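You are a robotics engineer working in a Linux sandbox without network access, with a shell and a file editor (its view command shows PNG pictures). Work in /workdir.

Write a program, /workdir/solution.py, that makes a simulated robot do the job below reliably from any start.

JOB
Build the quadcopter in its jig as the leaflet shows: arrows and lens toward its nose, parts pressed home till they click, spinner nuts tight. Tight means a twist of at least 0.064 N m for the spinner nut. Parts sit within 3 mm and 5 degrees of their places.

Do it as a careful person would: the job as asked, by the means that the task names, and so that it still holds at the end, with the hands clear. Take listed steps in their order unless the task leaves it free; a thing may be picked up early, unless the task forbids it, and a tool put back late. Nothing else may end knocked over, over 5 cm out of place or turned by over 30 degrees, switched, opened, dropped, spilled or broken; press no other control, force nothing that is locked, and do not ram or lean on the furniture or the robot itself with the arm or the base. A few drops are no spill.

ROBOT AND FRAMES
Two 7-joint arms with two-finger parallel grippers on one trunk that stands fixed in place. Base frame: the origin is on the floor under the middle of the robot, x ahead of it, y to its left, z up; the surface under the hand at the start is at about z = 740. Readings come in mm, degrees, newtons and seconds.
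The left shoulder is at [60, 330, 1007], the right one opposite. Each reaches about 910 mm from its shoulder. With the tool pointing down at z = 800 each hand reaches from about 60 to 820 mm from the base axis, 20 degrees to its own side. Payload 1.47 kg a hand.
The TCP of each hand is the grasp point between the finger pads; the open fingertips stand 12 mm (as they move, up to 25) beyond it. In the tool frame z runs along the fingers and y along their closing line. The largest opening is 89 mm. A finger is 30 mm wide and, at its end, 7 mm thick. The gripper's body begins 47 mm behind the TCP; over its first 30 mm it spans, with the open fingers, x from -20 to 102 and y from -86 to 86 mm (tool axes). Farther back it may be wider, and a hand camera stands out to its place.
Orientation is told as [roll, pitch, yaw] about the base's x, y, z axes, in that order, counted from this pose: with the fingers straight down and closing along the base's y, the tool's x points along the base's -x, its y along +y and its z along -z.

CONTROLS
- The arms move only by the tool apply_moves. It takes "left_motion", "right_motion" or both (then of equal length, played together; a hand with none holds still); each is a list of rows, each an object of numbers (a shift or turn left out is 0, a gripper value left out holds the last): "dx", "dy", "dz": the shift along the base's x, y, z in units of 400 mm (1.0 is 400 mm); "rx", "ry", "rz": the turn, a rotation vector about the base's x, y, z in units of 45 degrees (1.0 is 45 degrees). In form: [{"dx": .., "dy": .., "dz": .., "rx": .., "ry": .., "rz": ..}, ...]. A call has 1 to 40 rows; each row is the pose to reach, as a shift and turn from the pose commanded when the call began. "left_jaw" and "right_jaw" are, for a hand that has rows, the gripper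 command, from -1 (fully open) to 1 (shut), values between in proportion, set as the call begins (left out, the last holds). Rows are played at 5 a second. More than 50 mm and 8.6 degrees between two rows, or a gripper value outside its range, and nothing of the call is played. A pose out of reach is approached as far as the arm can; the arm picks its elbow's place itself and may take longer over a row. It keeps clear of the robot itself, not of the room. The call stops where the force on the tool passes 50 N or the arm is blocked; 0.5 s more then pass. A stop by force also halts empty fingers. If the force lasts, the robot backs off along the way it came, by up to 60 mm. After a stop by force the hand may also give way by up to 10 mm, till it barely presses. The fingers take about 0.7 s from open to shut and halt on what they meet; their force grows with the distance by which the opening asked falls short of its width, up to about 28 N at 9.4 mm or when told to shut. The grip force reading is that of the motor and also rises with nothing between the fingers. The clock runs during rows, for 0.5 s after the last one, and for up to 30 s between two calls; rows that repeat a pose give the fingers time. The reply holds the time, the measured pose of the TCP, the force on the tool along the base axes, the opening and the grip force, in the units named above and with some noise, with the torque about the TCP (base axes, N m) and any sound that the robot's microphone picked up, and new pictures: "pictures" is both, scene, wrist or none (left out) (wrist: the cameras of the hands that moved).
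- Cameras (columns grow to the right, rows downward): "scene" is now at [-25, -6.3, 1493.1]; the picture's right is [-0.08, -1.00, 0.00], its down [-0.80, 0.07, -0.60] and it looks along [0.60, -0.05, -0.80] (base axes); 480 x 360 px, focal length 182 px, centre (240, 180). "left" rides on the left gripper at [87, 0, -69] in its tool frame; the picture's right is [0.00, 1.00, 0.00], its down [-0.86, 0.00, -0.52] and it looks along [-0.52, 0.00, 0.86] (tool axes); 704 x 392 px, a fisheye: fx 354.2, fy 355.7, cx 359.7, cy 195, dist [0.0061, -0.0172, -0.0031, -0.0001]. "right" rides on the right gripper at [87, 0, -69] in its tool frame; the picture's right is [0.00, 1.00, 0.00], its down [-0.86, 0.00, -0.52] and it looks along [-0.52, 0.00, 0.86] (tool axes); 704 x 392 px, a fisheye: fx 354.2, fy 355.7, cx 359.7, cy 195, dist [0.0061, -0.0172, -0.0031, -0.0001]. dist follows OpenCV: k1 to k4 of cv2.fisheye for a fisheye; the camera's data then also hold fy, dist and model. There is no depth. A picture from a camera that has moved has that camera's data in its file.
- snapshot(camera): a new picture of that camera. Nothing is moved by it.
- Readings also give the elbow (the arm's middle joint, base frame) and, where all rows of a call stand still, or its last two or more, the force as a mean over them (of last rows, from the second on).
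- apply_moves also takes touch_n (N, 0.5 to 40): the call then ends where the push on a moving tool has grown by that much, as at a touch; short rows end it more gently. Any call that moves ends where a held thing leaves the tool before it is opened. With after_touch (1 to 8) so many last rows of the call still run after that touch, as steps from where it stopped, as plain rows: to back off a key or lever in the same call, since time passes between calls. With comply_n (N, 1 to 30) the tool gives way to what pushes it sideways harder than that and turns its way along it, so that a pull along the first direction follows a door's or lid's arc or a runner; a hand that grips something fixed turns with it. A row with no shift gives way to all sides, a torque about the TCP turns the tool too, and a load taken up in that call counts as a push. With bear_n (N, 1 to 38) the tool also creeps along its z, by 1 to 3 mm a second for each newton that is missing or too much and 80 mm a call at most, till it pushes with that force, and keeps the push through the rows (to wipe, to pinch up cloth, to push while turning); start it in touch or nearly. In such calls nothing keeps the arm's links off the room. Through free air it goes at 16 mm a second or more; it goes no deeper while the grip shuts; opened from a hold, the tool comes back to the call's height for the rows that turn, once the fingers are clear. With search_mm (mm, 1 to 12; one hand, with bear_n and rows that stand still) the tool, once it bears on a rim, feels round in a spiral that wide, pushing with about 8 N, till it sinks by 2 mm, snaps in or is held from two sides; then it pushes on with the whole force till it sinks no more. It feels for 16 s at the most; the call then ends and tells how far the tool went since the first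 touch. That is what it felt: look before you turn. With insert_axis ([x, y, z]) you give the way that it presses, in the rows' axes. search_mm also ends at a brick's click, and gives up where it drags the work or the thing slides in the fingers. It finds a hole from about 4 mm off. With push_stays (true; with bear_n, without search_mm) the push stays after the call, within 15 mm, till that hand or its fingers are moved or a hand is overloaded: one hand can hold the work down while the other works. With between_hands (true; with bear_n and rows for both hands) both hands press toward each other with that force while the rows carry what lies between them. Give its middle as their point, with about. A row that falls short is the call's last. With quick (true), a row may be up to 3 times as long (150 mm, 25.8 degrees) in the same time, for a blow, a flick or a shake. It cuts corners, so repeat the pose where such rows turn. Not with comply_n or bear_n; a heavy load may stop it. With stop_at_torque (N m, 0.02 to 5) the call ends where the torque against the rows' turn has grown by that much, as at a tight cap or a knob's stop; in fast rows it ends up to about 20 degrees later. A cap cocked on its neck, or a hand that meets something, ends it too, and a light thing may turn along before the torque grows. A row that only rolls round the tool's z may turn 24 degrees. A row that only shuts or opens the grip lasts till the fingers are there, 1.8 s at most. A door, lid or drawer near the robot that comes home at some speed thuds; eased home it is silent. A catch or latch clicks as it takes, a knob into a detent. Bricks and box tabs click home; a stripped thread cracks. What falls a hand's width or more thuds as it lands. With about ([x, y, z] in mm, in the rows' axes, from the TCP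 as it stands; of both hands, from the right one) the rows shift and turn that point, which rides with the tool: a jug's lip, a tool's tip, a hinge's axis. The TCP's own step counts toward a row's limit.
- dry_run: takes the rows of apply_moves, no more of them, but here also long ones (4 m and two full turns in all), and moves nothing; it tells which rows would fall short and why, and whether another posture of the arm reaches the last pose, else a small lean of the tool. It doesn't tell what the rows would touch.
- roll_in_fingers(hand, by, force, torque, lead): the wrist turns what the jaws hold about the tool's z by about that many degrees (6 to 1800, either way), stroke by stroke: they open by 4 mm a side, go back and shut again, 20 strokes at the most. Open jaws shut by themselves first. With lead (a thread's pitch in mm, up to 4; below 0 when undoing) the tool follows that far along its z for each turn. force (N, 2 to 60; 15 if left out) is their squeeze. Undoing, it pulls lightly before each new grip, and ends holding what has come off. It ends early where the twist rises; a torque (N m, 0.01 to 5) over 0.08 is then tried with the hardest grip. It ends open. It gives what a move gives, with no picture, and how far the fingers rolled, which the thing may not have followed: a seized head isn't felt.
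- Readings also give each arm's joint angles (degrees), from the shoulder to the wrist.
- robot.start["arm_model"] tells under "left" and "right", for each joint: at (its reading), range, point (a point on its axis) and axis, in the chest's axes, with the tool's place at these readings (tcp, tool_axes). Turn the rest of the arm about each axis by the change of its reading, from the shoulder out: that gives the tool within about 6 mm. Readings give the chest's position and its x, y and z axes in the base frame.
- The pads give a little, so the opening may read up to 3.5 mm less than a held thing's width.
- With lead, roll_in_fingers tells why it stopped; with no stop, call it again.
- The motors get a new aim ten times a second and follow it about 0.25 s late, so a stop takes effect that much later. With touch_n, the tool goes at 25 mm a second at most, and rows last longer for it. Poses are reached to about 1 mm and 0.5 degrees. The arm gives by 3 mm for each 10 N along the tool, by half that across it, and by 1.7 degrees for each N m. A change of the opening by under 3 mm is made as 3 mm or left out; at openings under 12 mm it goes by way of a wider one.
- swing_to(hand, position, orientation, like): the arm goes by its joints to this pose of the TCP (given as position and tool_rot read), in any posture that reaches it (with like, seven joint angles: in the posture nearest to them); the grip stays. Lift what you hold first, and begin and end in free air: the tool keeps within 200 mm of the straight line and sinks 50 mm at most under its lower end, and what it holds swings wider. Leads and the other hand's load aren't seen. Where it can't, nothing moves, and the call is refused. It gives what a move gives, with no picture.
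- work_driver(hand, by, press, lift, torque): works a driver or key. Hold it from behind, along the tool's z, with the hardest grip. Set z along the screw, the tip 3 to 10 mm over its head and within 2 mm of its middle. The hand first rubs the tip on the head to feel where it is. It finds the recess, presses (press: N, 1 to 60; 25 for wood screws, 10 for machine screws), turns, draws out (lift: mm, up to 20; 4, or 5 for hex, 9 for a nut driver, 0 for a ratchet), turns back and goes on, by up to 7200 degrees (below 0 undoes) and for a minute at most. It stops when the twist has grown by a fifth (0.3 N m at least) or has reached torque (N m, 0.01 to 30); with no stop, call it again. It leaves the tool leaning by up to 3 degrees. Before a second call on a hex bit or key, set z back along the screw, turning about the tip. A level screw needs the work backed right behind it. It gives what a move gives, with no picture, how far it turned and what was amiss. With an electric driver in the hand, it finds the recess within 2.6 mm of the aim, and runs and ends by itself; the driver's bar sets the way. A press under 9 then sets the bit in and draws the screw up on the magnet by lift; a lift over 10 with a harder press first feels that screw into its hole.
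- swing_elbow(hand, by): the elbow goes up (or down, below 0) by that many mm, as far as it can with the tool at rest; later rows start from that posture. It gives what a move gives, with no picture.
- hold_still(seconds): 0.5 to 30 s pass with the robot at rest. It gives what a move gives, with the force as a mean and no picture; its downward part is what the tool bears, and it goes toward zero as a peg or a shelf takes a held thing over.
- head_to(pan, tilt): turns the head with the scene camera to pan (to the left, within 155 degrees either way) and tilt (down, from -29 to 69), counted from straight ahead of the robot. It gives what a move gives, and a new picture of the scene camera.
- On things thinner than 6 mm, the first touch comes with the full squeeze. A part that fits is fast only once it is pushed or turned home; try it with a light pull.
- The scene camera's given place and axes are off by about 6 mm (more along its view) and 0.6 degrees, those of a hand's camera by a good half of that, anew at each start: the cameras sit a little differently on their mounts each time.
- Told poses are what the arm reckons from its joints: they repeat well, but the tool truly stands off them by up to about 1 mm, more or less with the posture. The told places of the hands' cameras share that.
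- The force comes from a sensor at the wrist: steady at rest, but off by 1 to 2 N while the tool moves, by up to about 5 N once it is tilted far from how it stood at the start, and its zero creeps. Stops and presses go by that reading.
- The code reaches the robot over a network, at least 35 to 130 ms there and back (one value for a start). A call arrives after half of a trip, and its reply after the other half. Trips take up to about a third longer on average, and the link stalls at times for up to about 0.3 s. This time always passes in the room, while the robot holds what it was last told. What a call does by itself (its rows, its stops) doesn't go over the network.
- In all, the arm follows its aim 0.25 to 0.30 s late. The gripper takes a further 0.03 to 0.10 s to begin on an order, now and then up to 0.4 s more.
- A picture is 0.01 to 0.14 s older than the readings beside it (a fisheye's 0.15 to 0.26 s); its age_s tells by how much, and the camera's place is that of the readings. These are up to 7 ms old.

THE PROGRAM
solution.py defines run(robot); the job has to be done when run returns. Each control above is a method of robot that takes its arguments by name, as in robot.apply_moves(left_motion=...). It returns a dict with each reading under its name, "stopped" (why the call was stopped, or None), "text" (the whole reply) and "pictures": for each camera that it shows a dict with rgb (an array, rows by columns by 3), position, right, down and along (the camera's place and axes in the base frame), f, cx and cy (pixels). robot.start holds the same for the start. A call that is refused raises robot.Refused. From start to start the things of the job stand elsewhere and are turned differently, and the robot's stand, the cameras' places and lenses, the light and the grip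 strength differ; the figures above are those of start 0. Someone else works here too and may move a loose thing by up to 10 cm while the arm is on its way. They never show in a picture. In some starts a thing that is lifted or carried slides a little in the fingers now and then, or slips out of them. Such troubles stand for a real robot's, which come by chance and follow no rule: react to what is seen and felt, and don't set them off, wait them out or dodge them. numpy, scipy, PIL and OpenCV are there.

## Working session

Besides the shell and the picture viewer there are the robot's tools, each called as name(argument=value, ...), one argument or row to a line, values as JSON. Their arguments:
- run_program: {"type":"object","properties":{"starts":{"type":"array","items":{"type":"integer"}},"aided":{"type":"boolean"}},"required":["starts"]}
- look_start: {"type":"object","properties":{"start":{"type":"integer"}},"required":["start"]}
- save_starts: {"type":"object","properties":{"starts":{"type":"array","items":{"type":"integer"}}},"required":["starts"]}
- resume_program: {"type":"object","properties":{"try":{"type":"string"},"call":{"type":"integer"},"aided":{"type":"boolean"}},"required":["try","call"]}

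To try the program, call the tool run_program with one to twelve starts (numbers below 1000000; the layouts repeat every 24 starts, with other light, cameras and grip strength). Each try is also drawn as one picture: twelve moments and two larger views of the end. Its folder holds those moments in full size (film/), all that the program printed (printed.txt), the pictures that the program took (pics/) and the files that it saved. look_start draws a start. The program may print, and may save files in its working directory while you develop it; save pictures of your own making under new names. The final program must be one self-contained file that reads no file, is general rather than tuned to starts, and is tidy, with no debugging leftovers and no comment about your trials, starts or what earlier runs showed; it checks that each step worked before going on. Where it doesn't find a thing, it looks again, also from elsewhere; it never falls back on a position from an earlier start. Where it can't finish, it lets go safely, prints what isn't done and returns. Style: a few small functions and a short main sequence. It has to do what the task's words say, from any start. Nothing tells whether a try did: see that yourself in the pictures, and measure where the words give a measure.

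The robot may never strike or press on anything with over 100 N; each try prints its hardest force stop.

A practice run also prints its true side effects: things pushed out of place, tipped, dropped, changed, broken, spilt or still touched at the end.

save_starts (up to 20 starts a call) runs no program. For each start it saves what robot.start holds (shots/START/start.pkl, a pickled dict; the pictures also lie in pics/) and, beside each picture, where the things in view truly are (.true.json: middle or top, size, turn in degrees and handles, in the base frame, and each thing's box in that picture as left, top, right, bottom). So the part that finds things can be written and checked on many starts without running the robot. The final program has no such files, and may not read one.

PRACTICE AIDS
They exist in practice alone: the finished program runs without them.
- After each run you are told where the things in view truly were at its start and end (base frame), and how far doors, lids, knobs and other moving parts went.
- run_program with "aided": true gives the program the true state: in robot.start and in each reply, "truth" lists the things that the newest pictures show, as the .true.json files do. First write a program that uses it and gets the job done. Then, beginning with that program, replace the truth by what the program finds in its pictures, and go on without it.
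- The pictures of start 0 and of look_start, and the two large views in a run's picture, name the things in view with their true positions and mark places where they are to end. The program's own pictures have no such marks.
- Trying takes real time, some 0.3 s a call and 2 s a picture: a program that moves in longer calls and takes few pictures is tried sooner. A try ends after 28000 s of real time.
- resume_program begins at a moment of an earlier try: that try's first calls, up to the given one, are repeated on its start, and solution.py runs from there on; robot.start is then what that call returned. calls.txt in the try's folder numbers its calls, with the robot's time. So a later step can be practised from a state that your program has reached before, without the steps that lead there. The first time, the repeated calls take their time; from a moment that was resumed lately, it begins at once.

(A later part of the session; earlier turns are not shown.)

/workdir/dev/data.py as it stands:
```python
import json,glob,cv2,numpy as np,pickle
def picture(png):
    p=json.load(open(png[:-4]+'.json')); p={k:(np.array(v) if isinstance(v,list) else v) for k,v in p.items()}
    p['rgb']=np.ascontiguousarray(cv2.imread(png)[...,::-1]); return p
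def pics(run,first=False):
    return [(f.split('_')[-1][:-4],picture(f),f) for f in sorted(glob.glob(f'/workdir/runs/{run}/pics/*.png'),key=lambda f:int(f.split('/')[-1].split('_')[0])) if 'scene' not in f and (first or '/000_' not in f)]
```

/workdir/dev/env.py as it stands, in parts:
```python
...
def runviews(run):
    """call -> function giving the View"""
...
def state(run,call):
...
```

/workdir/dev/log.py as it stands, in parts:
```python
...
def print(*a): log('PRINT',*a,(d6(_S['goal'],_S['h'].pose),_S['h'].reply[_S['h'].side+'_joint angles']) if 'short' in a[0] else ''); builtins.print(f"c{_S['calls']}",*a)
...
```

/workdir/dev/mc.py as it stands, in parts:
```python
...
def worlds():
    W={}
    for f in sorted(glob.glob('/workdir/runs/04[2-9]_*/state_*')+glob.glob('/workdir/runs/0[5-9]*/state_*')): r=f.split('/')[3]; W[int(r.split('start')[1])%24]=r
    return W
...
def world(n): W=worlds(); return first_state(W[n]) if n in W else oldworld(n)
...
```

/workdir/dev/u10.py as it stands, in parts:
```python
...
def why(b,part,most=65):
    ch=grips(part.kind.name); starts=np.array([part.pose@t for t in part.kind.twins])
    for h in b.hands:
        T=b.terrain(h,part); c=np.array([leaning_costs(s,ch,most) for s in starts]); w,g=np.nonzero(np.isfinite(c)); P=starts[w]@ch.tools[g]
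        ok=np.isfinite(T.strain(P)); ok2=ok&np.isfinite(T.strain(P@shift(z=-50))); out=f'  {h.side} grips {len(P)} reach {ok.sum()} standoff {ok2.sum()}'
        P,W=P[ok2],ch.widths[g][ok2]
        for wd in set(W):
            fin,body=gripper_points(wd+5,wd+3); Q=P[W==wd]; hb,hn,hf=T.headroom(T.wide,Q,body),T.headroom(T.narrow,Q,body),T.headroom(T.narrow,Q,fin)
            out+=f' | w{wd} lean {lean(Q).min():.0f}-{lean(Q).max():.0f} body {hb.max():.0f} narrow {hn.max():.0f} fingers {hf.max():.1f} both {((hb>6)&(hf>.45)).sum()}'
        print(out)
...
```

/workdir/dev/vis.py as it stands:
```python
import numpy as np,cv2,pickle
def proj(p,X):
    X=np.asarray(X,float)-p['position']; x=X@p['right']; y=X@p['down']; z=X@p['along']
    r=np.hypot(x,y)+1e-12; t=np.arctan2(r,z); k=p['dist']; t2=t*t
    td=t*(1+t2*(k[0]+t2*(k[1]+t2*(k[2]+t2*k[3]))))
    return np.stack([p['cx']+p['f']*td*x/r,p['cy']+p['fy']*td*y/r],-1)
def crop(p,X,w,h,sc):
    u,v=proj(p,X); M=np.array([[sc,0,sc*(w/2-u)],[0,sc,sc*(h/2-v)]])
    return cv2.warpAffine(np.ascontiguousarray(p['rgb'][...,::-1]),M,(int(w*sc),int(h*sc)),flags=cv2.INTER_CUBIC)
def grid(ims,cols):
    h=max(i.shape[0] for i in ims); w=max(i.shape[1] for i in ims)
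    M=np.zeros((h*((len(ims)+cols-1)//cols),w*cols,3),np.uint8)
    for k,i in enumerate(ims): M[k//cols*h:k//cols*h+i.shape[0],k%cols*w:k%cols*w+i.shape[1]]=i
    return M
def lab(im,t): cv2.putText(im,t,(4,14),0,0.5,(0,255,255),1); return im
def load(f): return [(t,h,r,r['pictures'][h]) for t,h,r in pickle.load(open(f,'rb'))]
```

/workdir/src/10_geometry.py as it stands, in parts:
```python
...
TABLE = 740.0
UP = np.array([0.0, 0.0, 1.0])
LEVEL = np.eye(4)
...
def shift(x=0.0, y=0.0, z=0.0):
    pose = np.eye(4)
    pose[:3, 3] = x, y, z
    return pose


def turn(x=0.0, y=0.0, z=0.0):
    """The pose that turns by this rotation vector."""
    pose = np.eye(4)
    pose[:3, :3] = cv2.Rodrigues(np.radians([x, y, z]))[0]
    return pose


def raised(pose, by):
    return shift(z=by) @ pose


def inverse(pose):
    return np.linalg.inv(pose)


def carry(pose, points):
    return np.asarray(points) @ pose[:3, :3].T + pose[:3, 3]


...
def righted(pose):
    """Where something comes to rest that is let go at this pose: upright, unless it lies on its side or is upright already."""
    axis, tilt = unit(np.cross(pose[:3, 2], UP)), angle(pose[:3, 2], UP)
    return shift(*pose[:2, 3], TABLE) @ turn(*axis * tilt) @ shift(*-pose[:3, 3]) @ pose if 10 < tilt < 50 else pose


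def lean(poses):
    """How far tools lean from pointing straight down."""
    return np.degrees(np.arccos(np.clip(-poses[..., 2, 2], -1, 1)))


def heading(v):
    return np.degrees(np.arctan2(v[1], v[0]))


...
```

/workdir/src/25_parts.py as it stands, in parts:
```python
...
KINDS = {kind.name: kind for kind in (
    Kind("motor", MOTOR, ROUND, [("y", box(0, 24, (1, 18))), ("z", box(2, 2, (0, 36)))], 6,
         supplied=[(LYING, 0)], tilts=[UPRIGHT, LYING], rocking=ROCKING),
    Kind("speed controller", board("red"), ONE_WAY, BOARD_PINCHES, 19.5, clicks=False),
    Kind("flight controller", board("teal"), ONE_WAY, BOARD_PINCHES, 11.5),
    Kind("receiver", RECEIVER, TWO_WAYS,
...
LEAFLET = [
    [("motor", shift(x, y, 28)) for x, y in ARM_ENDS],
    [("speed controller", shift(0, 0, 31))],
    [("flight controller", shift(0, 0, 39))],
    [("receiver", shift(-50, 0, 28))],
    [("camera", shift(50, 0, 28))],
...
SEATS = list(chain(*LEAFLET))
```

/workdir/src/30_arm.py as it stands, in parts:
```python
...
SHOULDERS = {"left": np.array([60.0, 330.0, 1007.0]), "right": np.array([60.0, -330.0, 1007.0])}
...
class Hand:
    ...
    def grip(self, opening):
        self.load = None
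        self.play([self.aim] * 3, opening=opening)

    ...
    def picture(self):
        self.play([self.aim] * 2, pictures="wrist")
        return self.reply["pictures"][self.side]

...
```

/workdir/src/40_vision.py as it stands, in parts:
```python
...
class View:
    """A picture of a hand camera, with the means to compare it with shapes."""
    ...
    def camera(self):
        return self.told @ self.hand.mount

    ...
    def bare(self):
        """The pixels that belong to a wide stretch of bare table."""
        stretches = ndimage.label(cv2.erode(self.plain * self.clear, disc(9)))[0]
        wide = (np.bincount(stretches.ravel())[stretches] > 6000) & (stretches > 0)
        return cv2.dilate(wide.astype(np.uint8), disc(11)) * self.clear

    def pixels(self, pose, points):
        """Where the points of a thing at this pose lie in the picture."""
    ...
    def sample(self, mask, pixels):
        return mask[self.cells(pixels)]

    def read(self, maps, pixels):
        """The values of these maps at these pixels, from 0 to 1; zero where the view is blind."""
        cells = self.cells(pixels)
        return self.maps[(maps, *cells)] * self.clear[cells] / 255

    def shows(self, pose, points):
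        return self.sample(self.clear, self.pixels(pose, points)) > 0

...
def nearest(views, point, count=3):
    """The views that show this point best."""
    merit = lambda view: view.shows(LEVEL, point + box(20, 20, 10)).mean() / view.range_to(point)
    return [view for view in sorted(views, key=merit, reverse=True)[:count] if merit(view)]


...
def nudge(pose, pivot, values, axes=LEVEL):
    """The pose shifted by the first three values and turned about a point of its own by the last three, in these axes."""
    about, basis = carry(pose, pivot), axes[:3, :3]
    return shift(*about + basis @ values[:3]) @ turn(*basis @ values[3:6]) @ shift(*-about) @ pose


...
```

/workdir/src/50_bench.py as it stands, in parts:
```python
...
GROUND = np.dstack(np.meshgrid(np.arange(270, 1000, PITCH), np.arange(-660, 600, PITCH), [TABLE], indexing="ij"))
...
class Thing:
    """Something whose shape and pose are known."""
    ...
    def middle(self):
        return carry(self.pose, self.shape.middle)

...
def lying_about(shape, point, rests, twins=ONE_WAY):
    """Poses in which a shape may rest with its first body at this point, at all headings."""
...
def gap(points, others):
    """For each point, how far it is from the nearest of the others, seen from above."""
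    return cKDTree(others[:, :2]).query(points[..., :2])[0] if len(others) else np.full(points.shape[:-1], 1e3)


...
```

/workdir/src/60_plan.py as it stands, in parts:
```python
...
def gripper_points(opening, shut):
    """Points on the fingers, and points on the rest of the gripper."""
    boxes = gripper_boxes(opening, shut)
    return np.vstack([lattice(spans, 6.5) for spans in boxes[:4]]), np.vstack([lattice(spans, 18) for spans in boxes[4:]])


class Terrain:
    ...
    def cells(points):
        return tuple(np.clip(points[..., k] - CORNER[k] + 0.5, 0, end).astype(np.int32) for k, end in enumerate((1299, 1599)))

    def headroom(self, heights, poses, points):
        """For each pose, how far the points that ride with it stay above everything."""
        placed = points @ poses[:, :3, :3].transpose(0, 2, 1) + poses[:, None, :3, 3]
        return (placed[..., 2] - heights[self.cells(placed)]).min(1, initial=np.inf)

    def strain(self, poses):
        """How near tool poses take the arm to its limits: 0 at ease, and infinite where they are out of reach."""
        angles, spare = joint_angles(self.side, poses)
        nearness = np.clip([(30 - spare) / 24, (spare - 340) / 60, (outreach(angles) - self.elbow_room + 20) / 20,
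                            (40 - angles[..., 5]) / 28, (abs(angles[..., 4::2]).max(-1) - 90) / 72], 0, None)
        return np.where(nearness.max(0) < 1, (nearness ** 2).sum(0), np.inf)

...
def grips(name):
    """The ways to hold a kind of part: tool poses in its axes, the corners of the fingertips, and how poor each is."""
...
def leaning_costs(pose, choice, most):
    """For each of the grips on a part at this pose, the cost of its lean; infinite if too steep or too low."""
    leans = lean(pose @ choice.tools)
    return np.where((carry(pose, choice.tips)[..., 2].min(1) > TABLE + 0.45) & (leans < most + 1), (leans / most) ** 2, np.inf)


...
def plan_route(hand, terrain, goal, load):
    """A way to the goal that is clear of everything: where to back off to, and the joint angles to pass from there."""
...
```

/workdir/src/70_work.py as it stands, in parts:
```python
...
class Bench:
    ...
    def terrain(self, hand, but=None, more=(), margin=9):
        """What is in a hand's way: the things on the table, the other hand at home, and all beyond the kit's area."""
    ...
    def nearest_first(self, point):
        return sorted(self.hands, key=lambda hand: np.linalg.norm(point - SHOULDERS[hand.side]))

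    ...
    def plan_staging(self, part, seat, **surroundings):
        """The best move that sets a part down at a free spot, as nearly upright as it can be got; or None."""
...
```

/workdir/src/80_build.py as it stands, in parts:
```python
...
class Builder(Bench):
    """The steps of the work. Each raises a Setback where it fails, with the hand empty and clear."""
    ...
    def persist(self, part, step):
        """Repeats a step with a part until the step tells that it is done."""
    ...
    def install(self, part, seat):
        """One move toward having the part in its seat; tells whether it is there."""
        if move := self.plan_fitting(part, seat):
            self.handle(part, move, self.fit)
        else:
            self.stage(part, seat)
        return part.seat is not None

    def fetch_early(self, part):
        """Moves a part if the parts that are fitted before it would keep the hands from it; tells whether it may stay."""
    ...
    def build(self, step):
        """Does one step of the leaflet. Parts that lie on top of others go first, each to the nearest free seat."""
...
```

```bash
cd /workdir; cat > dev/sim.py <<'E'
exec(open('/workdir/dev/mc.py').read().split("if __name__")[0])
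LOG=[]
def handle(b,part,m,finish):
    part.attempts.append(m); h=m.hand; h.opening=m.width+9; h.aim=h.home; fit=finish.__name__=='fit'
    try:
        plan_route(h,b.terrain(h),m.start@m.grip@shift(z=-50),np.zeros((0,3)))
        h.opening=m.width; h.aim=raised(m.start@m.grip,25); plan_route(h,b.terrain(h,part),raised(m.end@m.grip,part.kind.entry+12 if fit else 20),carry(inverse(m.grip),part.shape.surface[::4]))
    except Setback: LOG.append('NOROUTE'); raise
    part.attempts.pop(); LOG.append(('.' if fit else '/')+(f'c{m.cost:.0f}' if m.cost>4 else ''))
    if fit: part.pose,part.seat=m.end,inverse(b.frame.pose)@m.end
    else: part.pose,part.tumbled=righted(m.end),True
def push_clear(b,part,hand,tool,way):
    hand.opening=0; hand.aim=hand.home
    try: plan_route(hand,b.terrain(hand),tool@shift(z=-50),np.zeros((0,3)))
    except Setback: LOG.append('NOROUTE'); raise
    LOG.append(f'PUSH{heading(way):.0f}'); part.pose=shift(*0.85*way)@part.pose
def recover(b,part): part.lost=False; LOG.append('LOST')
Builder.handle,Builder.push_clear,Builder.recover=handle,push_clear,recover
import builtins; print=lambda *a,**k: None if str(a[0]).startswith('Trying') else builtins.print(*a,**k)
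ATTEMPTS=6
def whole(n):
    b=world(n); LOG.clear(); t0=time.time()
    for part in b.parts:
        with suppress(Setback): b.persist(part,lambda:b.fetch_early(part))
    for step in LEAFLET:
        LOG.append(' '+step[0][0][:3]+':')
        try: b.build(step)
        except Setback: LOG.append('STUCK')
        except ValueError: LOG.append('missing')
    return f'{n}: '+''.join(LOG)+f' {time.time()-t0:.0f}s'
def trial(a):
    n,k,name,seed=a; b=world(n); rng=np.random.default_rng(seed); spot=b.parts.pop(k).middle; kind=KINDS[name]
    for _ in range(30):
        part=Thing(kind.shape,None,kind); part.pose=turn(z=rng.uniform(0,360))@lying_about(kind.shape,np.zeros(3),kind.supplied[:1])[0]; part.pose=shift(*(spot-part.middle)[:2])@part.pose
        if gap(part.points,np.vstack([b.clutter,*[t.points for t in b.fixtures+b.parts]])).min()>12: break
    else: return None
    b.parts.append(part); seat=next(s for nm,s in SEATS if nm==name); LOG.clear(); p0=part.pose
    try: b.persist(part,lambda:b.install(part,seat)); ok=True
    except Setback: ok=False
    return ok,a,spot.round()[:2],(spot-b.frame.pose[:3,3]).round()[:2],''.join(LOG)
def hard():
    out=[]
    for n in list(range(12))+[k for k in worlds() if k>11]:
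        b=world(n)
        for k,p in enumerate(b.parts):
            if p.kind.name[-3:] in('ler','ler') and 'prop' in p.kind.name: continue
            if min(np.linalg.norm((p.middle-s)[:2]) for s in SHOULDERS.values())>745 or gap(p.points,b.clutter).min()<30: out.append((n,k))
    return out
NAMES_=['motor','speed controller','receiver','camera','antenna','puck','battery','nut']
if __name__=='__main__':
    from multiprocessing import Pool
    with Pool(2) as pool:
        if sys.argv[1]=='whole':
            for r in pool.imap(whole,eval(sys.argv[2])): print(r,flush=True)
        else:
            H=hard(); rng=np.random.default_rng(0); J=eval(sys.argv[2]) if sys.argv[1]=='only' else [(*H[rng.integers(len(H))],NAMES_[i%8],i) for i in range(int(sys.argv[2]))]; R=[r for r in pool.imap(trial,J) if r]
            for r in R:
                if not r[0] or 'PUSH' in r[-1] or 'NOR' in r[-1]: print(*r)
            print(len(H),len(R),sum(r[0] for r in R),[r[1] for r in R if not r[0]])
E
time python dev/sim.py mc 160
```

```text
False (11, 9, 'antenna', 12) [ 896. -277.] [ 281. -299.] PUSH-60PUSH60LOSTLOSTLOST
False (18, 16, 'receiver', 58) [ 871. -213.] [ 256. -283.] PUSH0LOSTLOSTLOSTLOST
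False (15, 8, 'puck', 85) [ 842. -412.] [ 228. -332.] LOSTLOSTLOSTLOSTLOST
False (19, 3, 'battery', 94) [ 835. -378.] [ 220. -299.] PUSH0PUSH0LOSTLOSTLOST
False (5, 3, 'nut', 103) [898. 170.] [283. 249.] LOSTLOSTLOSTLOSTLOST
True (0, 9, 'camera', 107) [ 891. -339.] [ 276. -309.] /PUSH-90/c4.
True (9, 4, 'speed controller', 113) [784. 322.] [169. 301.] PUSH30/c6.
True (19, 3, 'antenna', 116) [ 835. -378.] [ 220. -299.] PUSH180/.
True (15, 5, 'nut', 127) [842. 103.] [227. 182.] PUSH-150//.
False (17, 15, 'antenna', 132) [ 919. -369.] [ 254. -340.] PUSH60LOSTLOSTLOSTLOST
False (21, 6, 'battery', 134) [774. 395.] [159. 275.] /PUSH60LOSTLOSTLOST
False (21, 6, 'battery', 142) [774. 395.] [159. 275.] /PUSH60LOSTLOSTLOST
False (10, 4, 'receiver', 146) [816. 239.] [201. 218.] //////
False (18, 16, 'camera', 147) [ 871. -213.] [ 256. -283.] NOROUTE/c5PUSH0LOSTLOST
False (18, 16, 'motor', 152) [ 871. -213.] [ 256. -283.] NOROUTE/c5PUSH0LOSTLOST
53 156 145 [(11, 9, 'antenna', 12), (18, 16, 'receiver', 58), (15, 8, 'puck', 85), (19, 3, 'battery', 94), (5, 3, 'nut', 103), (17, 15, 'antenna', 132), (21, 6, 'battery', 134), (21, 6, 'battery', 142), (10, 4, 'receiver', 146), (18, 16, 'camera', 147), (18, 16, 'motor', 152)]
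real	1m55.524s
user	3m37.672s
sys	0m5.875s
```

```bash
cd /workdir; cat > dev/n8.py <<'E'
exec(open('/workdir/dev/sim.py').read().split("if __name__")[0].replace('.split("if __name__")[0]','').replace("exec(open('/workdir/dev/mc.py').read())","")) if 0 else None
src=open('/workdir/dev/sim.py').read(); exec(src[:src.rindex("if __name__")])
def setup(a):
    n,k,name,seed=a; b=world(n); rng=np.random.default_rng(seed); spot=b.parts.pop(k).middle; kind=KINDS[name]
    for _ in range(30):
        part=Thing(kind.shape,None,kind); part.pose=turn(z=rng.uniform(0,360))@lying_about(kind.shape,np.zeros(3),kind.supplied[:1])[0]; part.pose=shift(*(spot-part.middle)[:2])@part.pose
        if gap(part.points,np.vstack([b.clutter,*[t.points for t in b.fixtures+b.parts]])).min()>12: break
    b.parts.append(part); return b,part
def pic(b,part):
    T=b.terrain(b.hands[0],part); i,j=T.cells(part.middle); m=T.narrow[i-150:i+100,j-150:j+150][::-1,::-1]
    im=cv2.applyColorMap(np.clip(np.sqrt(m-TABLE)*18,0,255).astype('u1'),cv2.COLORMAP_TURBO)
    for p in part.points: im[int(100-p[0]+part.middle[0]),int(150-p[1]+part.middle[1])]=255
    return lab(im,f'{part.kind.name} {part.middle[:2].round()}')
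J=[(11, 9, 'antenna', 12), (18, 16, 'receiver', 58), (15, 8, 'puck', 85), (19, 3, 'battery', 94), (5, 3, 'nut', 103), (17, 15, 'antenna', 132), (21, 6, 'battery', 134), (21, 6, 'battery', 142), (10, 4, 'receiver', 146), (18, 16, 'camera', 147), (18, 16, 'motor', 152)]
if __name__=='__main__':
    ims=[]
    for a in J:
        b,part=setup(a); p0=part.pose; s=''
        for k in range(-40,41,10):
            part.pose=nudge(p0,part.shape.middle,(0,0,0,0,0,k)); s+='X' if b.plan_staging(part,LEVEL) else 'm' if b.plan_staging(part,LEVEL,margin=3) else '.'
        part.pose=p0; print(a,s,flush=True); ims.append(pic(b,part))
    b=state('044_start63',460); part=min(b.parts,key=lambda p:np.linalg.norm(p.middle[:2]-(842,-411))); ims.append(pic(b,part))
    cv2.imwrite('v/a.png',grid(ims,4))
E
rm -f v/a.png; time python dev/n8.py
```

```text
(11, 9, 'antenna', 12) .........
(18, 16, 'receiver', 58) ......XX.
(15, 8, 'puck', 85) .........
(19, 3, 'battery', 94) XX.....XX
(5, 3, 'nut', 103) .......mX
(17, 15, 'antenna', 132) .........
(21, 6, 'battery', 134) XXmm.mXXm
(21, 6, 'battery', 142) XXXm..mXX
(10, 4, 'receiver', 146) XXXXXXXXX
(18, 16, 'camera', 147) .X......X
(18, 16, 'motor', 152) XXX......
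real	1m12.432s
user	1m11.533s
sys	0m0.709s
```

View /workdir/v/a.png

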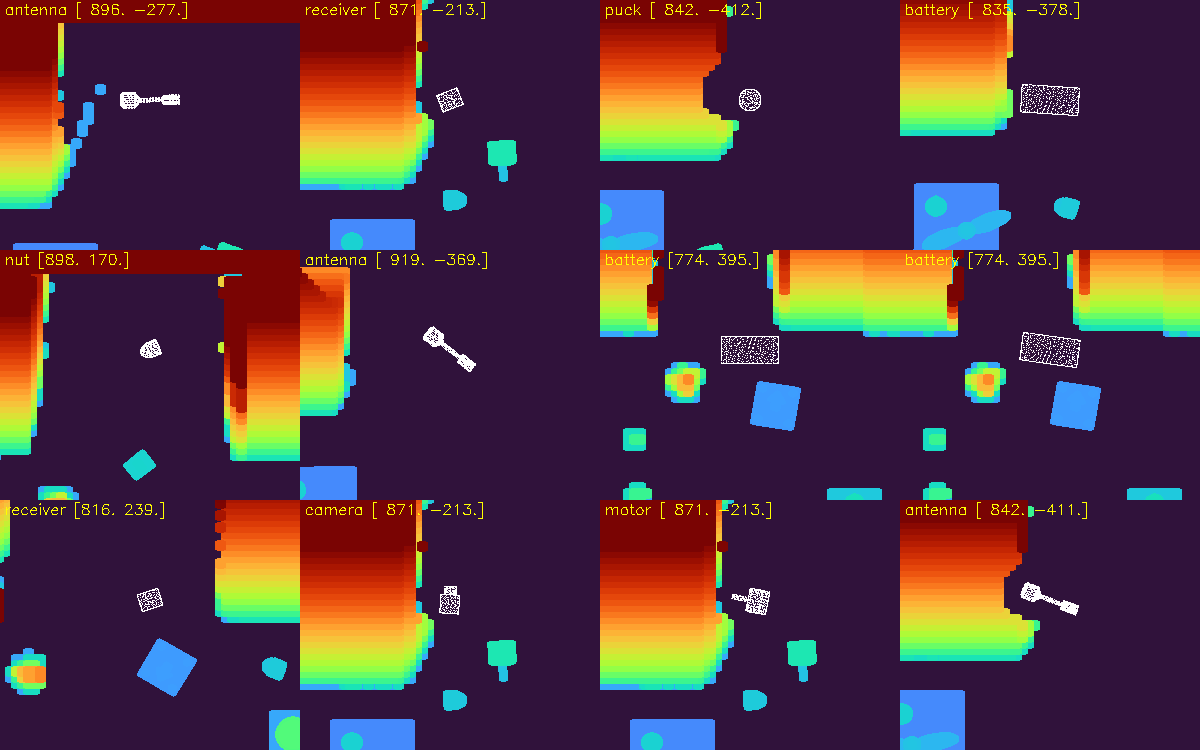

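```bash
cd /workdir; cat > dev/n9.py <<'E'
src=open('/workdir/dev/n8.py').read(); exec(src[:src.rindex("if __name__")])
def why(b,part,most=65,margin=9):
    ch=grips(part.kind.name); starts=np.array([part.pose@t for t in part.kind.twins]); h=b.nearest_first(part.middle)[0]
    T=b.terrain(h,part,margin=margin); c=np.array([leaning_costs(s,ch,most) for s in starts]); w,g=np.nonzero(np.isfinite(c)); P=starts[w]@ch.tools[g]
    ok=np.isfinite(T.strain(P)); ok2=ok&np.isfinite(T.strain(P@shift(z=-50))); out=f'  {h.side} grips {len(P)} reach {ok.sum()} standoff {ok2.sum()}'
    P,W=P[ok2],ch.widths[g][ok2]
    for wd in set(W):
        fin,body=gripper_points(wd+5,wd+3); Q=P[W==wd]; hb,hn,hf=T.headroom(T.wide,Q,body),T.headroom(T.narrow,Q,body),T.headroom(T.narrow,Q,fin)
        out+=f' | w{wd} lean {lean(Q).min():.0f}-{lean(Q).max():.0f} body {hb.max():.0f} narrow {hn.max():.0f} fingers {hf.max():.1f} both {((hb>6)&(hf>.45)).sum()}'
    builtins.print(out)
for a,ks in [(J[0],(0,20)),(J[5],(-50,-30,30,50)),(J[2],(0,))]:
    b,part=setup(a); p0=part.pose; print(a)
    for k in ks: part.pose=nudge(p0,part.shape.middle,(0,0,0,0,0,k)); why(b,part); why(b,part,78,3)
E
python dev/n9.py
```

```text
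(11, 9, 'antenna', 12)
  right grips 2824 reach 0 standoff 0
  right grips 3026 reach 0 standoff 0
  right grips 2824 reach 66 standoff 66 | w58.0 lean 40-60 body 5 narrow 5 fingers 2.0 both 0
  right grips 3026 reach 66 standoff 66 | w58.0 lean 40-60 body 5 narrow 5 fingers 2.0 both 0
(17, 15, 'antenna', 132)
  right grips 2840 reach 1 standoff 1 | w9.8 lean 34-34 body 35 narrow 35 fingers 0.5 both 1
  right grips 3026 reach 1 standoff 1 | w9.8 lean 34-34 body 35 narrow 35 fingers 0.5 both 1
  right grips 2840 reach 0 standoff 0
  right grips 3026 reach 14 standoff 14 | w16.0 lean 74-74 body -9 narrow -9 fingers 1.9 both 0 | w9.8 lean 74-74 body -10 narrow -10 fingers 1.3 both 0
  right grips 2840 reach 0 standoff 0
  right grips 3026 reach 0 standoff 0
  right grips 2840 reach 8 standoff 8 | w58.0 lean 50-50 body -17 narrow -17 fingers 1.4 both 0
  right grips 3026 reach 8 standoff 8 | w58.0 lean 50-50 body -17 narrow -17 fingers 1.4 both 0
(15, 8, 'puck', 85)
  right grips 19548 reach 1672 standoff 1631 | w22.0 lean 15-60 body 21 narrow 26 fingers 8.5 both 0
  right grips 20196 reach 1861 standoff 1802 | w22.0 lean 15-70 body 26 narrow 26 fingers 8.5 both 0
```

```bash
cd /workdir; cat > dev/o1.py <<'E'
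exec(open('/workdir/dev/env.py').read())
ims=[]
for run,c,xy in (('044_start63',460,(842,-411)),('044_start66',700,(875,-207))):
    b=state(run,c); R=runviews(run); p=np.array([*xy,745.]); L=pickle.load(open(f'runs/{run}/views.pkl','rb'))
    cs=[c for c,s,m,*_ in L if np.linalg.norm(m['position']-p)<400]; V=nearest([R[c]() for c in cs[:40]],p,12); U=[]
    for v in V:
        if all(np.linalg.norm(v.camera[:3,3]-u.camera[:3,3])>40 for u in U): U.append(v)
    for v in U[:3]:
        im=np.ascontiguousarray(v.picture['rgb'][...,::-1]).copy(); m=v.bare()>0; im[m]=(0.75*im[m]+(0,50,0)).astype('u1')
        C=b.clutter[np.linalg.norm(b.clutter[:,:2]-xy,axis=1)<90]
        for q in v.pixels(LEVEL,C): cv2.circle(im,(int(q[0]),int(q[1])),1,(0,0,255),-1)
        ims.append(lab(im[:,112:592],str(v.camera[:3,3].round())))
cv2.imwrite('v/a.png',grid(ims,3))
E
rm -f v/a.png; python dev/o1.py
```

```text
(no output)
```

View /workdir/v/a.png

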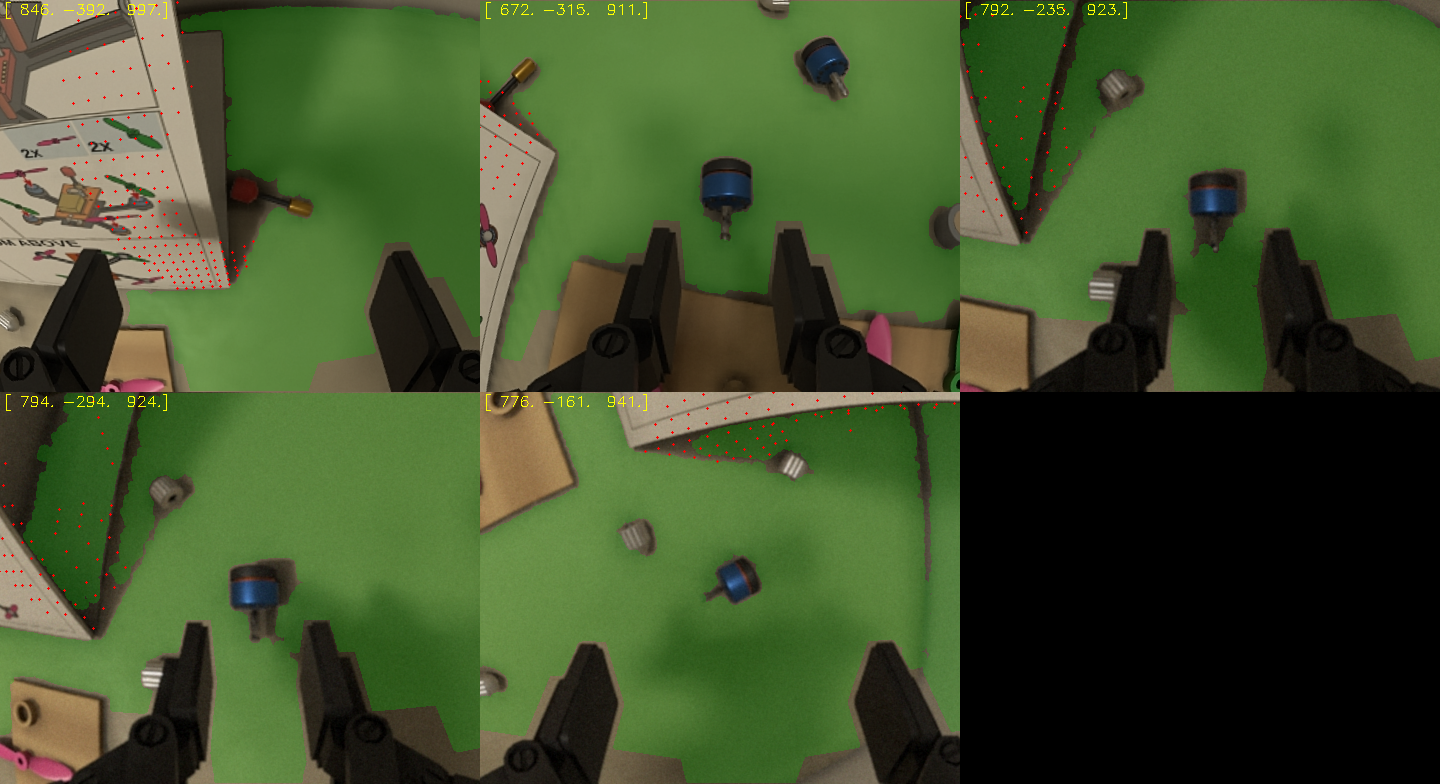

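```bash
cd /workdir; cat > dev/o2.py <<'E'
exec(open('/workdir/dev/env.py').read())
def sv(run):
    b=state(run,10**6); H={h.side:h for h in b.hands}
    return b,[View(H[s],p,89) for s,p,f in pics(run)[:14]]
ims=[]
for run in ['044_start60','044_start61','044_start63','044_start65','044_start66','044_start67','044_start69','044_start70','042_start40','042_start42']:
    f=f'dev/sk_{run}.pkl'
    if not os.path.exists(f):
        b,views=sv(run); tops, bare = GROUND[::2, ::2].copy(), [view.bare() for view in views]
        rising = np.sum([view.shows(LEVEL, tops) for view in views], 0) > 1; hidden = ~rising
        for _ in range(28):
            above = tops[rising] + 5 * UP
            rising[rising] = ~np.any([view.sample(mask, view.pixels(LEVEL, above)) for view, mask in zip(views, bare)], 0)
            tops[rising] += 10 * UP
        pickle.dump((tops,hidden,b.frame.pose),open(f,'wb'))
    tops,hidden,fr=pickle.load(open(f,'rb')); x,y,z=np.moveaxis(tops,2,0)
    run_=np.logical_and.accumulate(((z > TABLE) | hidden)[::-1]).sum(0); m=ndimage.median_filter(run_,21); L=m>20
    e=y[0][1:][np.diff(L.astype(int))!=0]; print(run,(e-3-fr[1,3]).round(),np.diff(e),'foot',np.percentile((x.max()-6*m-fr[0,3])[L&(abs(y[0]-fr[1,3])<150)],[0,100]).round())
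    im=cv2.applyColorMap(np.clip(np.sqrt(z-TABLE)*15,0,255).astype('u1'),cv2.COLORMAP_TURBO); im[hidden]=128; im[np.clip(len(x)-m,0,len(x)-1),np.arange(len(m))]=255
    ims.append(cv2.resize(im[::-1,::-1][:70],None,fx=3,fy=3,interpolation=cv2.INTER_NEAREST))
cv2.imwrite('v/a.png',grid(ims,2))
E
rm -f v/a.png; python dev/o2.py
```

```text
044_start60 [-250.  176.  368.] [426. 192.] foot [171. 171.]
044_start61 [-251.  169.  373.] [420. 204.] foot [171. 171.]
044_start63 [-302.  112.  370.] [414. 258.] foot [165. 177.]
044_start65 [-232.  194.  374.] [426. 180.] foot [181. 187.]
044_start66 [-247.  173.  371.] [420. 198.] foot [165. 171.]
044_start67 [-253.  179.  371.] [432. 192.] foot [183. 183.]
044_start69 [-177.  237.  369.] [414. 132.] foot [165. 171.]
044_start70 [-248.  172.  370.] [420. 198.] foot [171. 171.]
042_start40 [-212.  214.  370.] [426. 156.] foot [172. 172.]Traceback (most recent call last):
  File "/workdir/dev/o2.py", line 9, in <module>
    b,views=sv(run); tops, bare = GROUND[::2, ::2].copy(), [view.bare() for view in views]
            ~~^^^^^
  File "/workdir/dev/o2.py", line 3, in sv
    b=state(run,10**6); H={h.side:h for h in b.hands}
  File "<string>", line 34, in state
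ValueError: max() iterable argument is empty
```

```bash
cd /workdir; wc -l src/*.py; ls dev; cat src/50_bench.py
```

```text
  106 src/10_geometry.py
  114 src/20_shapes.py
  131 src/25_parts.py
  213 src/30_arm.py
  311 src/40_vision.py
  165 src/50_bench.py
  199 src/60_plan.py
  251 src/70_work.py
  279 src/80_build.py
 1769 total
ba.py
build.sh
cal1.pkl
cal_0.pkl
cal_1.pkl
cal_10.pkl
cal_11.pkl
cal_1b.pkl
cal_2.pkl
cal_3.pkl
cal_4.pkl
cal_5.pkl
cal_6.pkl
cal_7.pkl
cal_8.pkl
cal_9.pkl
data.py
env.py
l
last.sh
lg
lib0.py
lib1.py
log.py
m1.py
m2.py
m3.py
m4.py
mc.py
meas.py
mont.py
n1.py
n2.py
n3.py
n4.py
n5.py
n6.py
n7.py
n8.py
n9.py
nd
nd.py
nf.py
nfix.pkl
nl.py
ns.py
nt.py
nw.pkl
nw_full.pkl
nw_full2.pkl
o1.py
o2.py
p1.py
p2.py
res.sh
sim.py
sk_042_start40.pkl
sk_044_start60.pkl
sk_044_start61.pkl
sk_044_start63.pkl
sk_044_start65.pkl
sk_044_start66.pkl
sk_044_start67.pkl
sk_044_start69.pkl
sk_044_start70.pkl
sky_0.pkl
sky_1.pkl
sky_10.pkl
sky_11.pkl
sky_2.pkl
sky_3.pkl
sky_4.pkl
sky_5.pkl
sky_6.pkl
sky_7.pkl
sky_8.pkl
sky_9.pkl
stock.py
sub.py
summ.py
t1.py
t2.py
t3.py
t4.py
t5.py
t6.py
t7.py
t8.py
t9.py
u1.py
u10.py
u11.py
u2.py
u3.py
u4.py
u4f.py
u5.py
u6.py
u7.py
u8.py
u9.py
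vis.py
w1.py
w2.py
w3.py
w4.py
w5.py
w6.py
w7.py
w8.py
w9.py
world_0.pkl
world_1.pkl
world_10.pkl
world_11.pkl
world_2.pkl
world_3.pkl
world_4.pkl
world_5.pkl
world_6.pkl
world_7.pkl
world_8.pkl
world_9.pkl
x1.py
x2.py
x3.py
x4.py
x_survey.py
xlib.py
y1.py
y2.py
y3.py


# ---------------------------------------------------------------- finding things on the table

PITCH = 3.0
GROUND = np.dstack(np.meshgrid(np.arange(270, 1000, PITCH), np.arange(-660, 600, PITCH), [TABLE], indexing="ij"))
CUBE = np.c_[np.zeros((24, 3)), Rotation.create_group("O").as_rotvec(degrees=True)]


class Thing:
    """Something whose shape and pose are known."""

    def __init__(self, shape, pose, kind=None):
        self.shape, self.pose, self.kind = shape, pose, kind
        self.views, self.attempts, self.seat = [], [], None
        self.tumbled = self.lost = self.loose = False

    @property
    def middle(self):
        return carry(self.pose, self.shape.middle)

    @property
    def core(self):
        return carry(self.pose, self.shape.solids[0].middle)

    @property
    def points(self):
        return carry(self.pose, self.shape.surface)

    @property
    def rests(self):
        """The ways in which a part may lie: as it was supplied, or on any of its sides once it has been moved."""
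        return list(product(self.kind.tilts, [0])) if self.tumbled else self.kind.supplied


def patches(views, colour, height, size):
    """The points at this height where the views show a patch of this colour and size, the clearest first."""
    points = GROUND + height * UP
    total, weight = np.zeros(points.shape[:2]), 1e-3
    for view in views:
        pixels = view.pixels(LEVEL, points)
        trust = view.sample(view.clear, pixels) * (300 / view.range_to(points)) ** 4
        total, weight = total + trust * view.read(COLOURS.index(colour), pixels), weight + trust
    contrast = blur(total / weight, size / PITCH) - blur(total / weight, 2.2 * size / PITCH)
    peaks = (contrast == ndimage.maximum_filter(contrast, int(2 * size / PITCH) + 5)) & (contrast > 0.2 * contrast.max())
    return points[peaks][np.argsort(-contrast[peaks])]


def lying_about(shape, point, rests, twins=ONE_WAY):
    """Poses in which a shape may rest with its first body at this point, at all headings."""
    poses = []
    for tilt, height in rests:
        x, y, _ = point - carry(tilt, shape.solids[0].middle)
        pose = shift(x, y, TABLE + height - carry(tilt, shape.corners)[:, 2].min()) @ tilt
        circle = 360 / len(twins) if abs(tilt[2, 2]) > 0.9 else 360
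        poses += [nudge(pose, shape.solids[0].middle, (0, 0, 0, 0, 0, a))
                  for a in np.arange(0, circle, np.clip(500 / shape.radius, 6, 15))]
    return poses


def find_frame(views):
    """The likeliest place of the frame, as (likeness, pose)."""
    return ranked([best_fit(nearest(views, point, 2), FRAME, lying_about(FRAME, point, [(UPRIGHT, 23)]), 24)
                   for point in patches(views, "grey", 28, 28)[:8]] + [(0, None)])[0]


def find_rack(views, frame):
    """The likeliest place of the propellers' rack, which lies along the frame, as (likeness, pose)."""
    about = [shift(*point - frame[:3, 3]) @ frame for point in patches(views, "wood", 0, 35)[:2]]
    trials = [shift(x) @ turn(z=a) for x in range(-120, 121, 30) for a in (-5, 0, 5)]
    return ranked([best_fit(nearest(views, pose[:3, 3], 4), RACK, [pose @ trial for trial in trials], 16)
                   for pose in about] + [(0, None)])[0]


def calibrate(views, frames):
    """Corrects how each camera sits on its hand, so that all views agree on the frame; returns the frame's pose."""
    hands = list(frames)
    views = [view for view in views if view.shows(frames[view.hand], FRAME.corners).mean() > 0.5]
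    starts = [best_fit([view], FRAME, [frames[view.hand]], 12, ANYHOW)[1] for view in views]

    def place(values):
        for hand, mount in zip(hands, values[6:].reshape(-1, 6)):
            hand.mount = shift(*mount[:3]) @ turn(*mount[3:])
        return nudge(frames[hands[0]], FRAME.middle, values)

    spread = [10, 10, 0.3, 0.05, 0.05, 3] + [5, 5, 5, 0.5, 0.5, 0.5] * len(hands)
    return place(adjust(views, FRAME, place, spread, (3, 2, 1.5, 1, 1, 1), starts))


def skyline(views):
    """The top of whatever stands on each spot of the table: the height from which bare table shows past it."""
    tops, bare = GROUND[::2, ::2].copy(), [view.bare() for view in views]
    rising = np.sum([view.shows(LEVEL, tops) for view in views], 0) > 1
    hidden = ~rising
    for _ in range(28):
        above = tops[rising] + 5 * UP
        rising[rising] = ~np.any([view.sample(mask, view.pixels(LEVEL, above)) for view, mask in zip(views, bare)], 0)
        tops[rising] += 10 * UP
    # What hides the table all the way to its far end is a leaflet, and leans back from its foot.
    x, _, z = np.moveaxis(tops, 2, 0)
    run = np.logical_and.accumulate(((z > TABLE) | hidden)[::-1]).sum(0)
    depth = x - x.max() + 2 * PITCH * ndimage.median_filter(run, 21)
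    z[depth > -30] = np.minimum(z, TABLE + 1.3 * np.maximum(depth, 0) + 15)[depth > -30]
    return tops[z > TABLE]


def gap(points, others):
    """For each point, how far it is from the nearest of the others, seen from above."""
    return cKDTree(others[:, :2]).query(points[..., :2])[0] if len(others) else np.full(points.shape[:-1], 1e3)


def resting_fit(views, kind, point, rests, reach, ground=0):
    """The pose of a part that lies about this point in one of these ways, as (likeness, pose)."""
    ways = [(tilt, max(height, ground)) for tilt, height in rests]
    views, poses = nearest(views, point), lying_about(kind.shape, point, ways, kind.twins)
    return best_fit(views, kind.shape, poses, reach, leaning=rests is ON_RACK)


def patch_centre(views, body, point):
    """The place in space, near this point, where all the views show the colour of a body."""
    line = np.arange(-20 - body.radius, 20 + body.radius, PITCH)
    points = np.stack(np.meshgrid(point[0] + line, point[1] + line, TABLE + np.arange(-24, 100, PITCH), indexing="ij"), -1)
    seen = [np.maximum(view.read(COLOURS.index(body.colour), view.pixels(LEVEL, points)), 0.3 * ~view.shows(LEVEL, points))
            for view in views]
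    merit = ndimage.gaussian_filter(np.min(seen, 0), 0.4 * body.radius / PITCH, mode="constant") * (points[..., 2] > TABLE + 3)
    return points.reshape(-1, 3)[merit.argmax()]


def loose_fit(views, kind, point, ground, props):
    """The pose of a part that has come to rest anyhow about this point, as (likeness, pose). It may lean on the props."""
    shape, core = kind.shape, kind.shape.solids[0].middle
    point = patch_centre(views, kind.shape.solids[0], point)
    spins = [turn(z=a) @ turn(y=b) @ turn(z=c) for a, b, c in product(range(0, 360, 24), range(15, 180, 30), range(0, 360, 45))
             if c < 360 / len(kind.twins)]
    poses = [pose for _, pose in scan(views, shape, [shift(*point) @ spin @ shift(*-core) for spin in spins], 2.4)[:4]]
    for _ in range(2):
        poses = [refine(views, shape, climb(views, shape, pose), ANYHOW) for pose in poses]
        score, best = ranked((likeness(views, shape, pose)[0], pose) for pose in poses)[0]
        poses = [best, *[pose for _, pose in scan(views, shape, [nudge(best, core, way, best) for way in CUBE], 2.4)[:2]]]
    corners = carry(best, shape.corners)
    doubt = 0.05 if gap(corners, props).min() < 5 else 0.12 + 0.03 * abs(corners[:, 2].min() - TABLE)
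    return ranked([(score - doubt, best), resting_fit(views, kind, point, list(product(kind.tilts, [0])), 6, ground(point))])[0]


def openness(views, point, radius):
    """The share of bare table round about this point."""
    ring = point + rod(radius, -12, -12)
    seen = [view.sample(view.plain, view.pixels(LEVEL, ring))[view.shows(LEVEL, ring)] for view in nearest(views, point)]
    return np.concatenate(seen + [[0]]).mean()


def candidates(views, part, area):
    """The places in an area where a part may lie, as (likeness, point), the likeliest first."""
    kind, body = part.kind, part.shape.solids[0]
    spots = patches(views, body.colour, 12, np.clip(0.55 * body.radius, 6, 32))
    spots = spots[(np.clip(spots, area.min(0), area.max(0)) == spots)[:, :2].all(1)][:120]
    if body.colour in HUES:
        chosen = list(spots[:8])
    else:
        chosen = [spot for spot in spots if openness(views, spot, part.shape.radius + 14) > 0.62][:12]
    if part.tumbled:
        chosen += sorted(spots, key=lambda spot: np.linalg.norm(spot - part.middle))[:5]
    reach = np.clip(part.shape.radius / 2, 7, 24)
    fits = [resting_fit(views, kind, np.array(spot), part.rests, reach) for spot in set(map(tuple, chosen))]
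    return ranked((score, carry(pose, body.middle)) for score, pose in fits)
```

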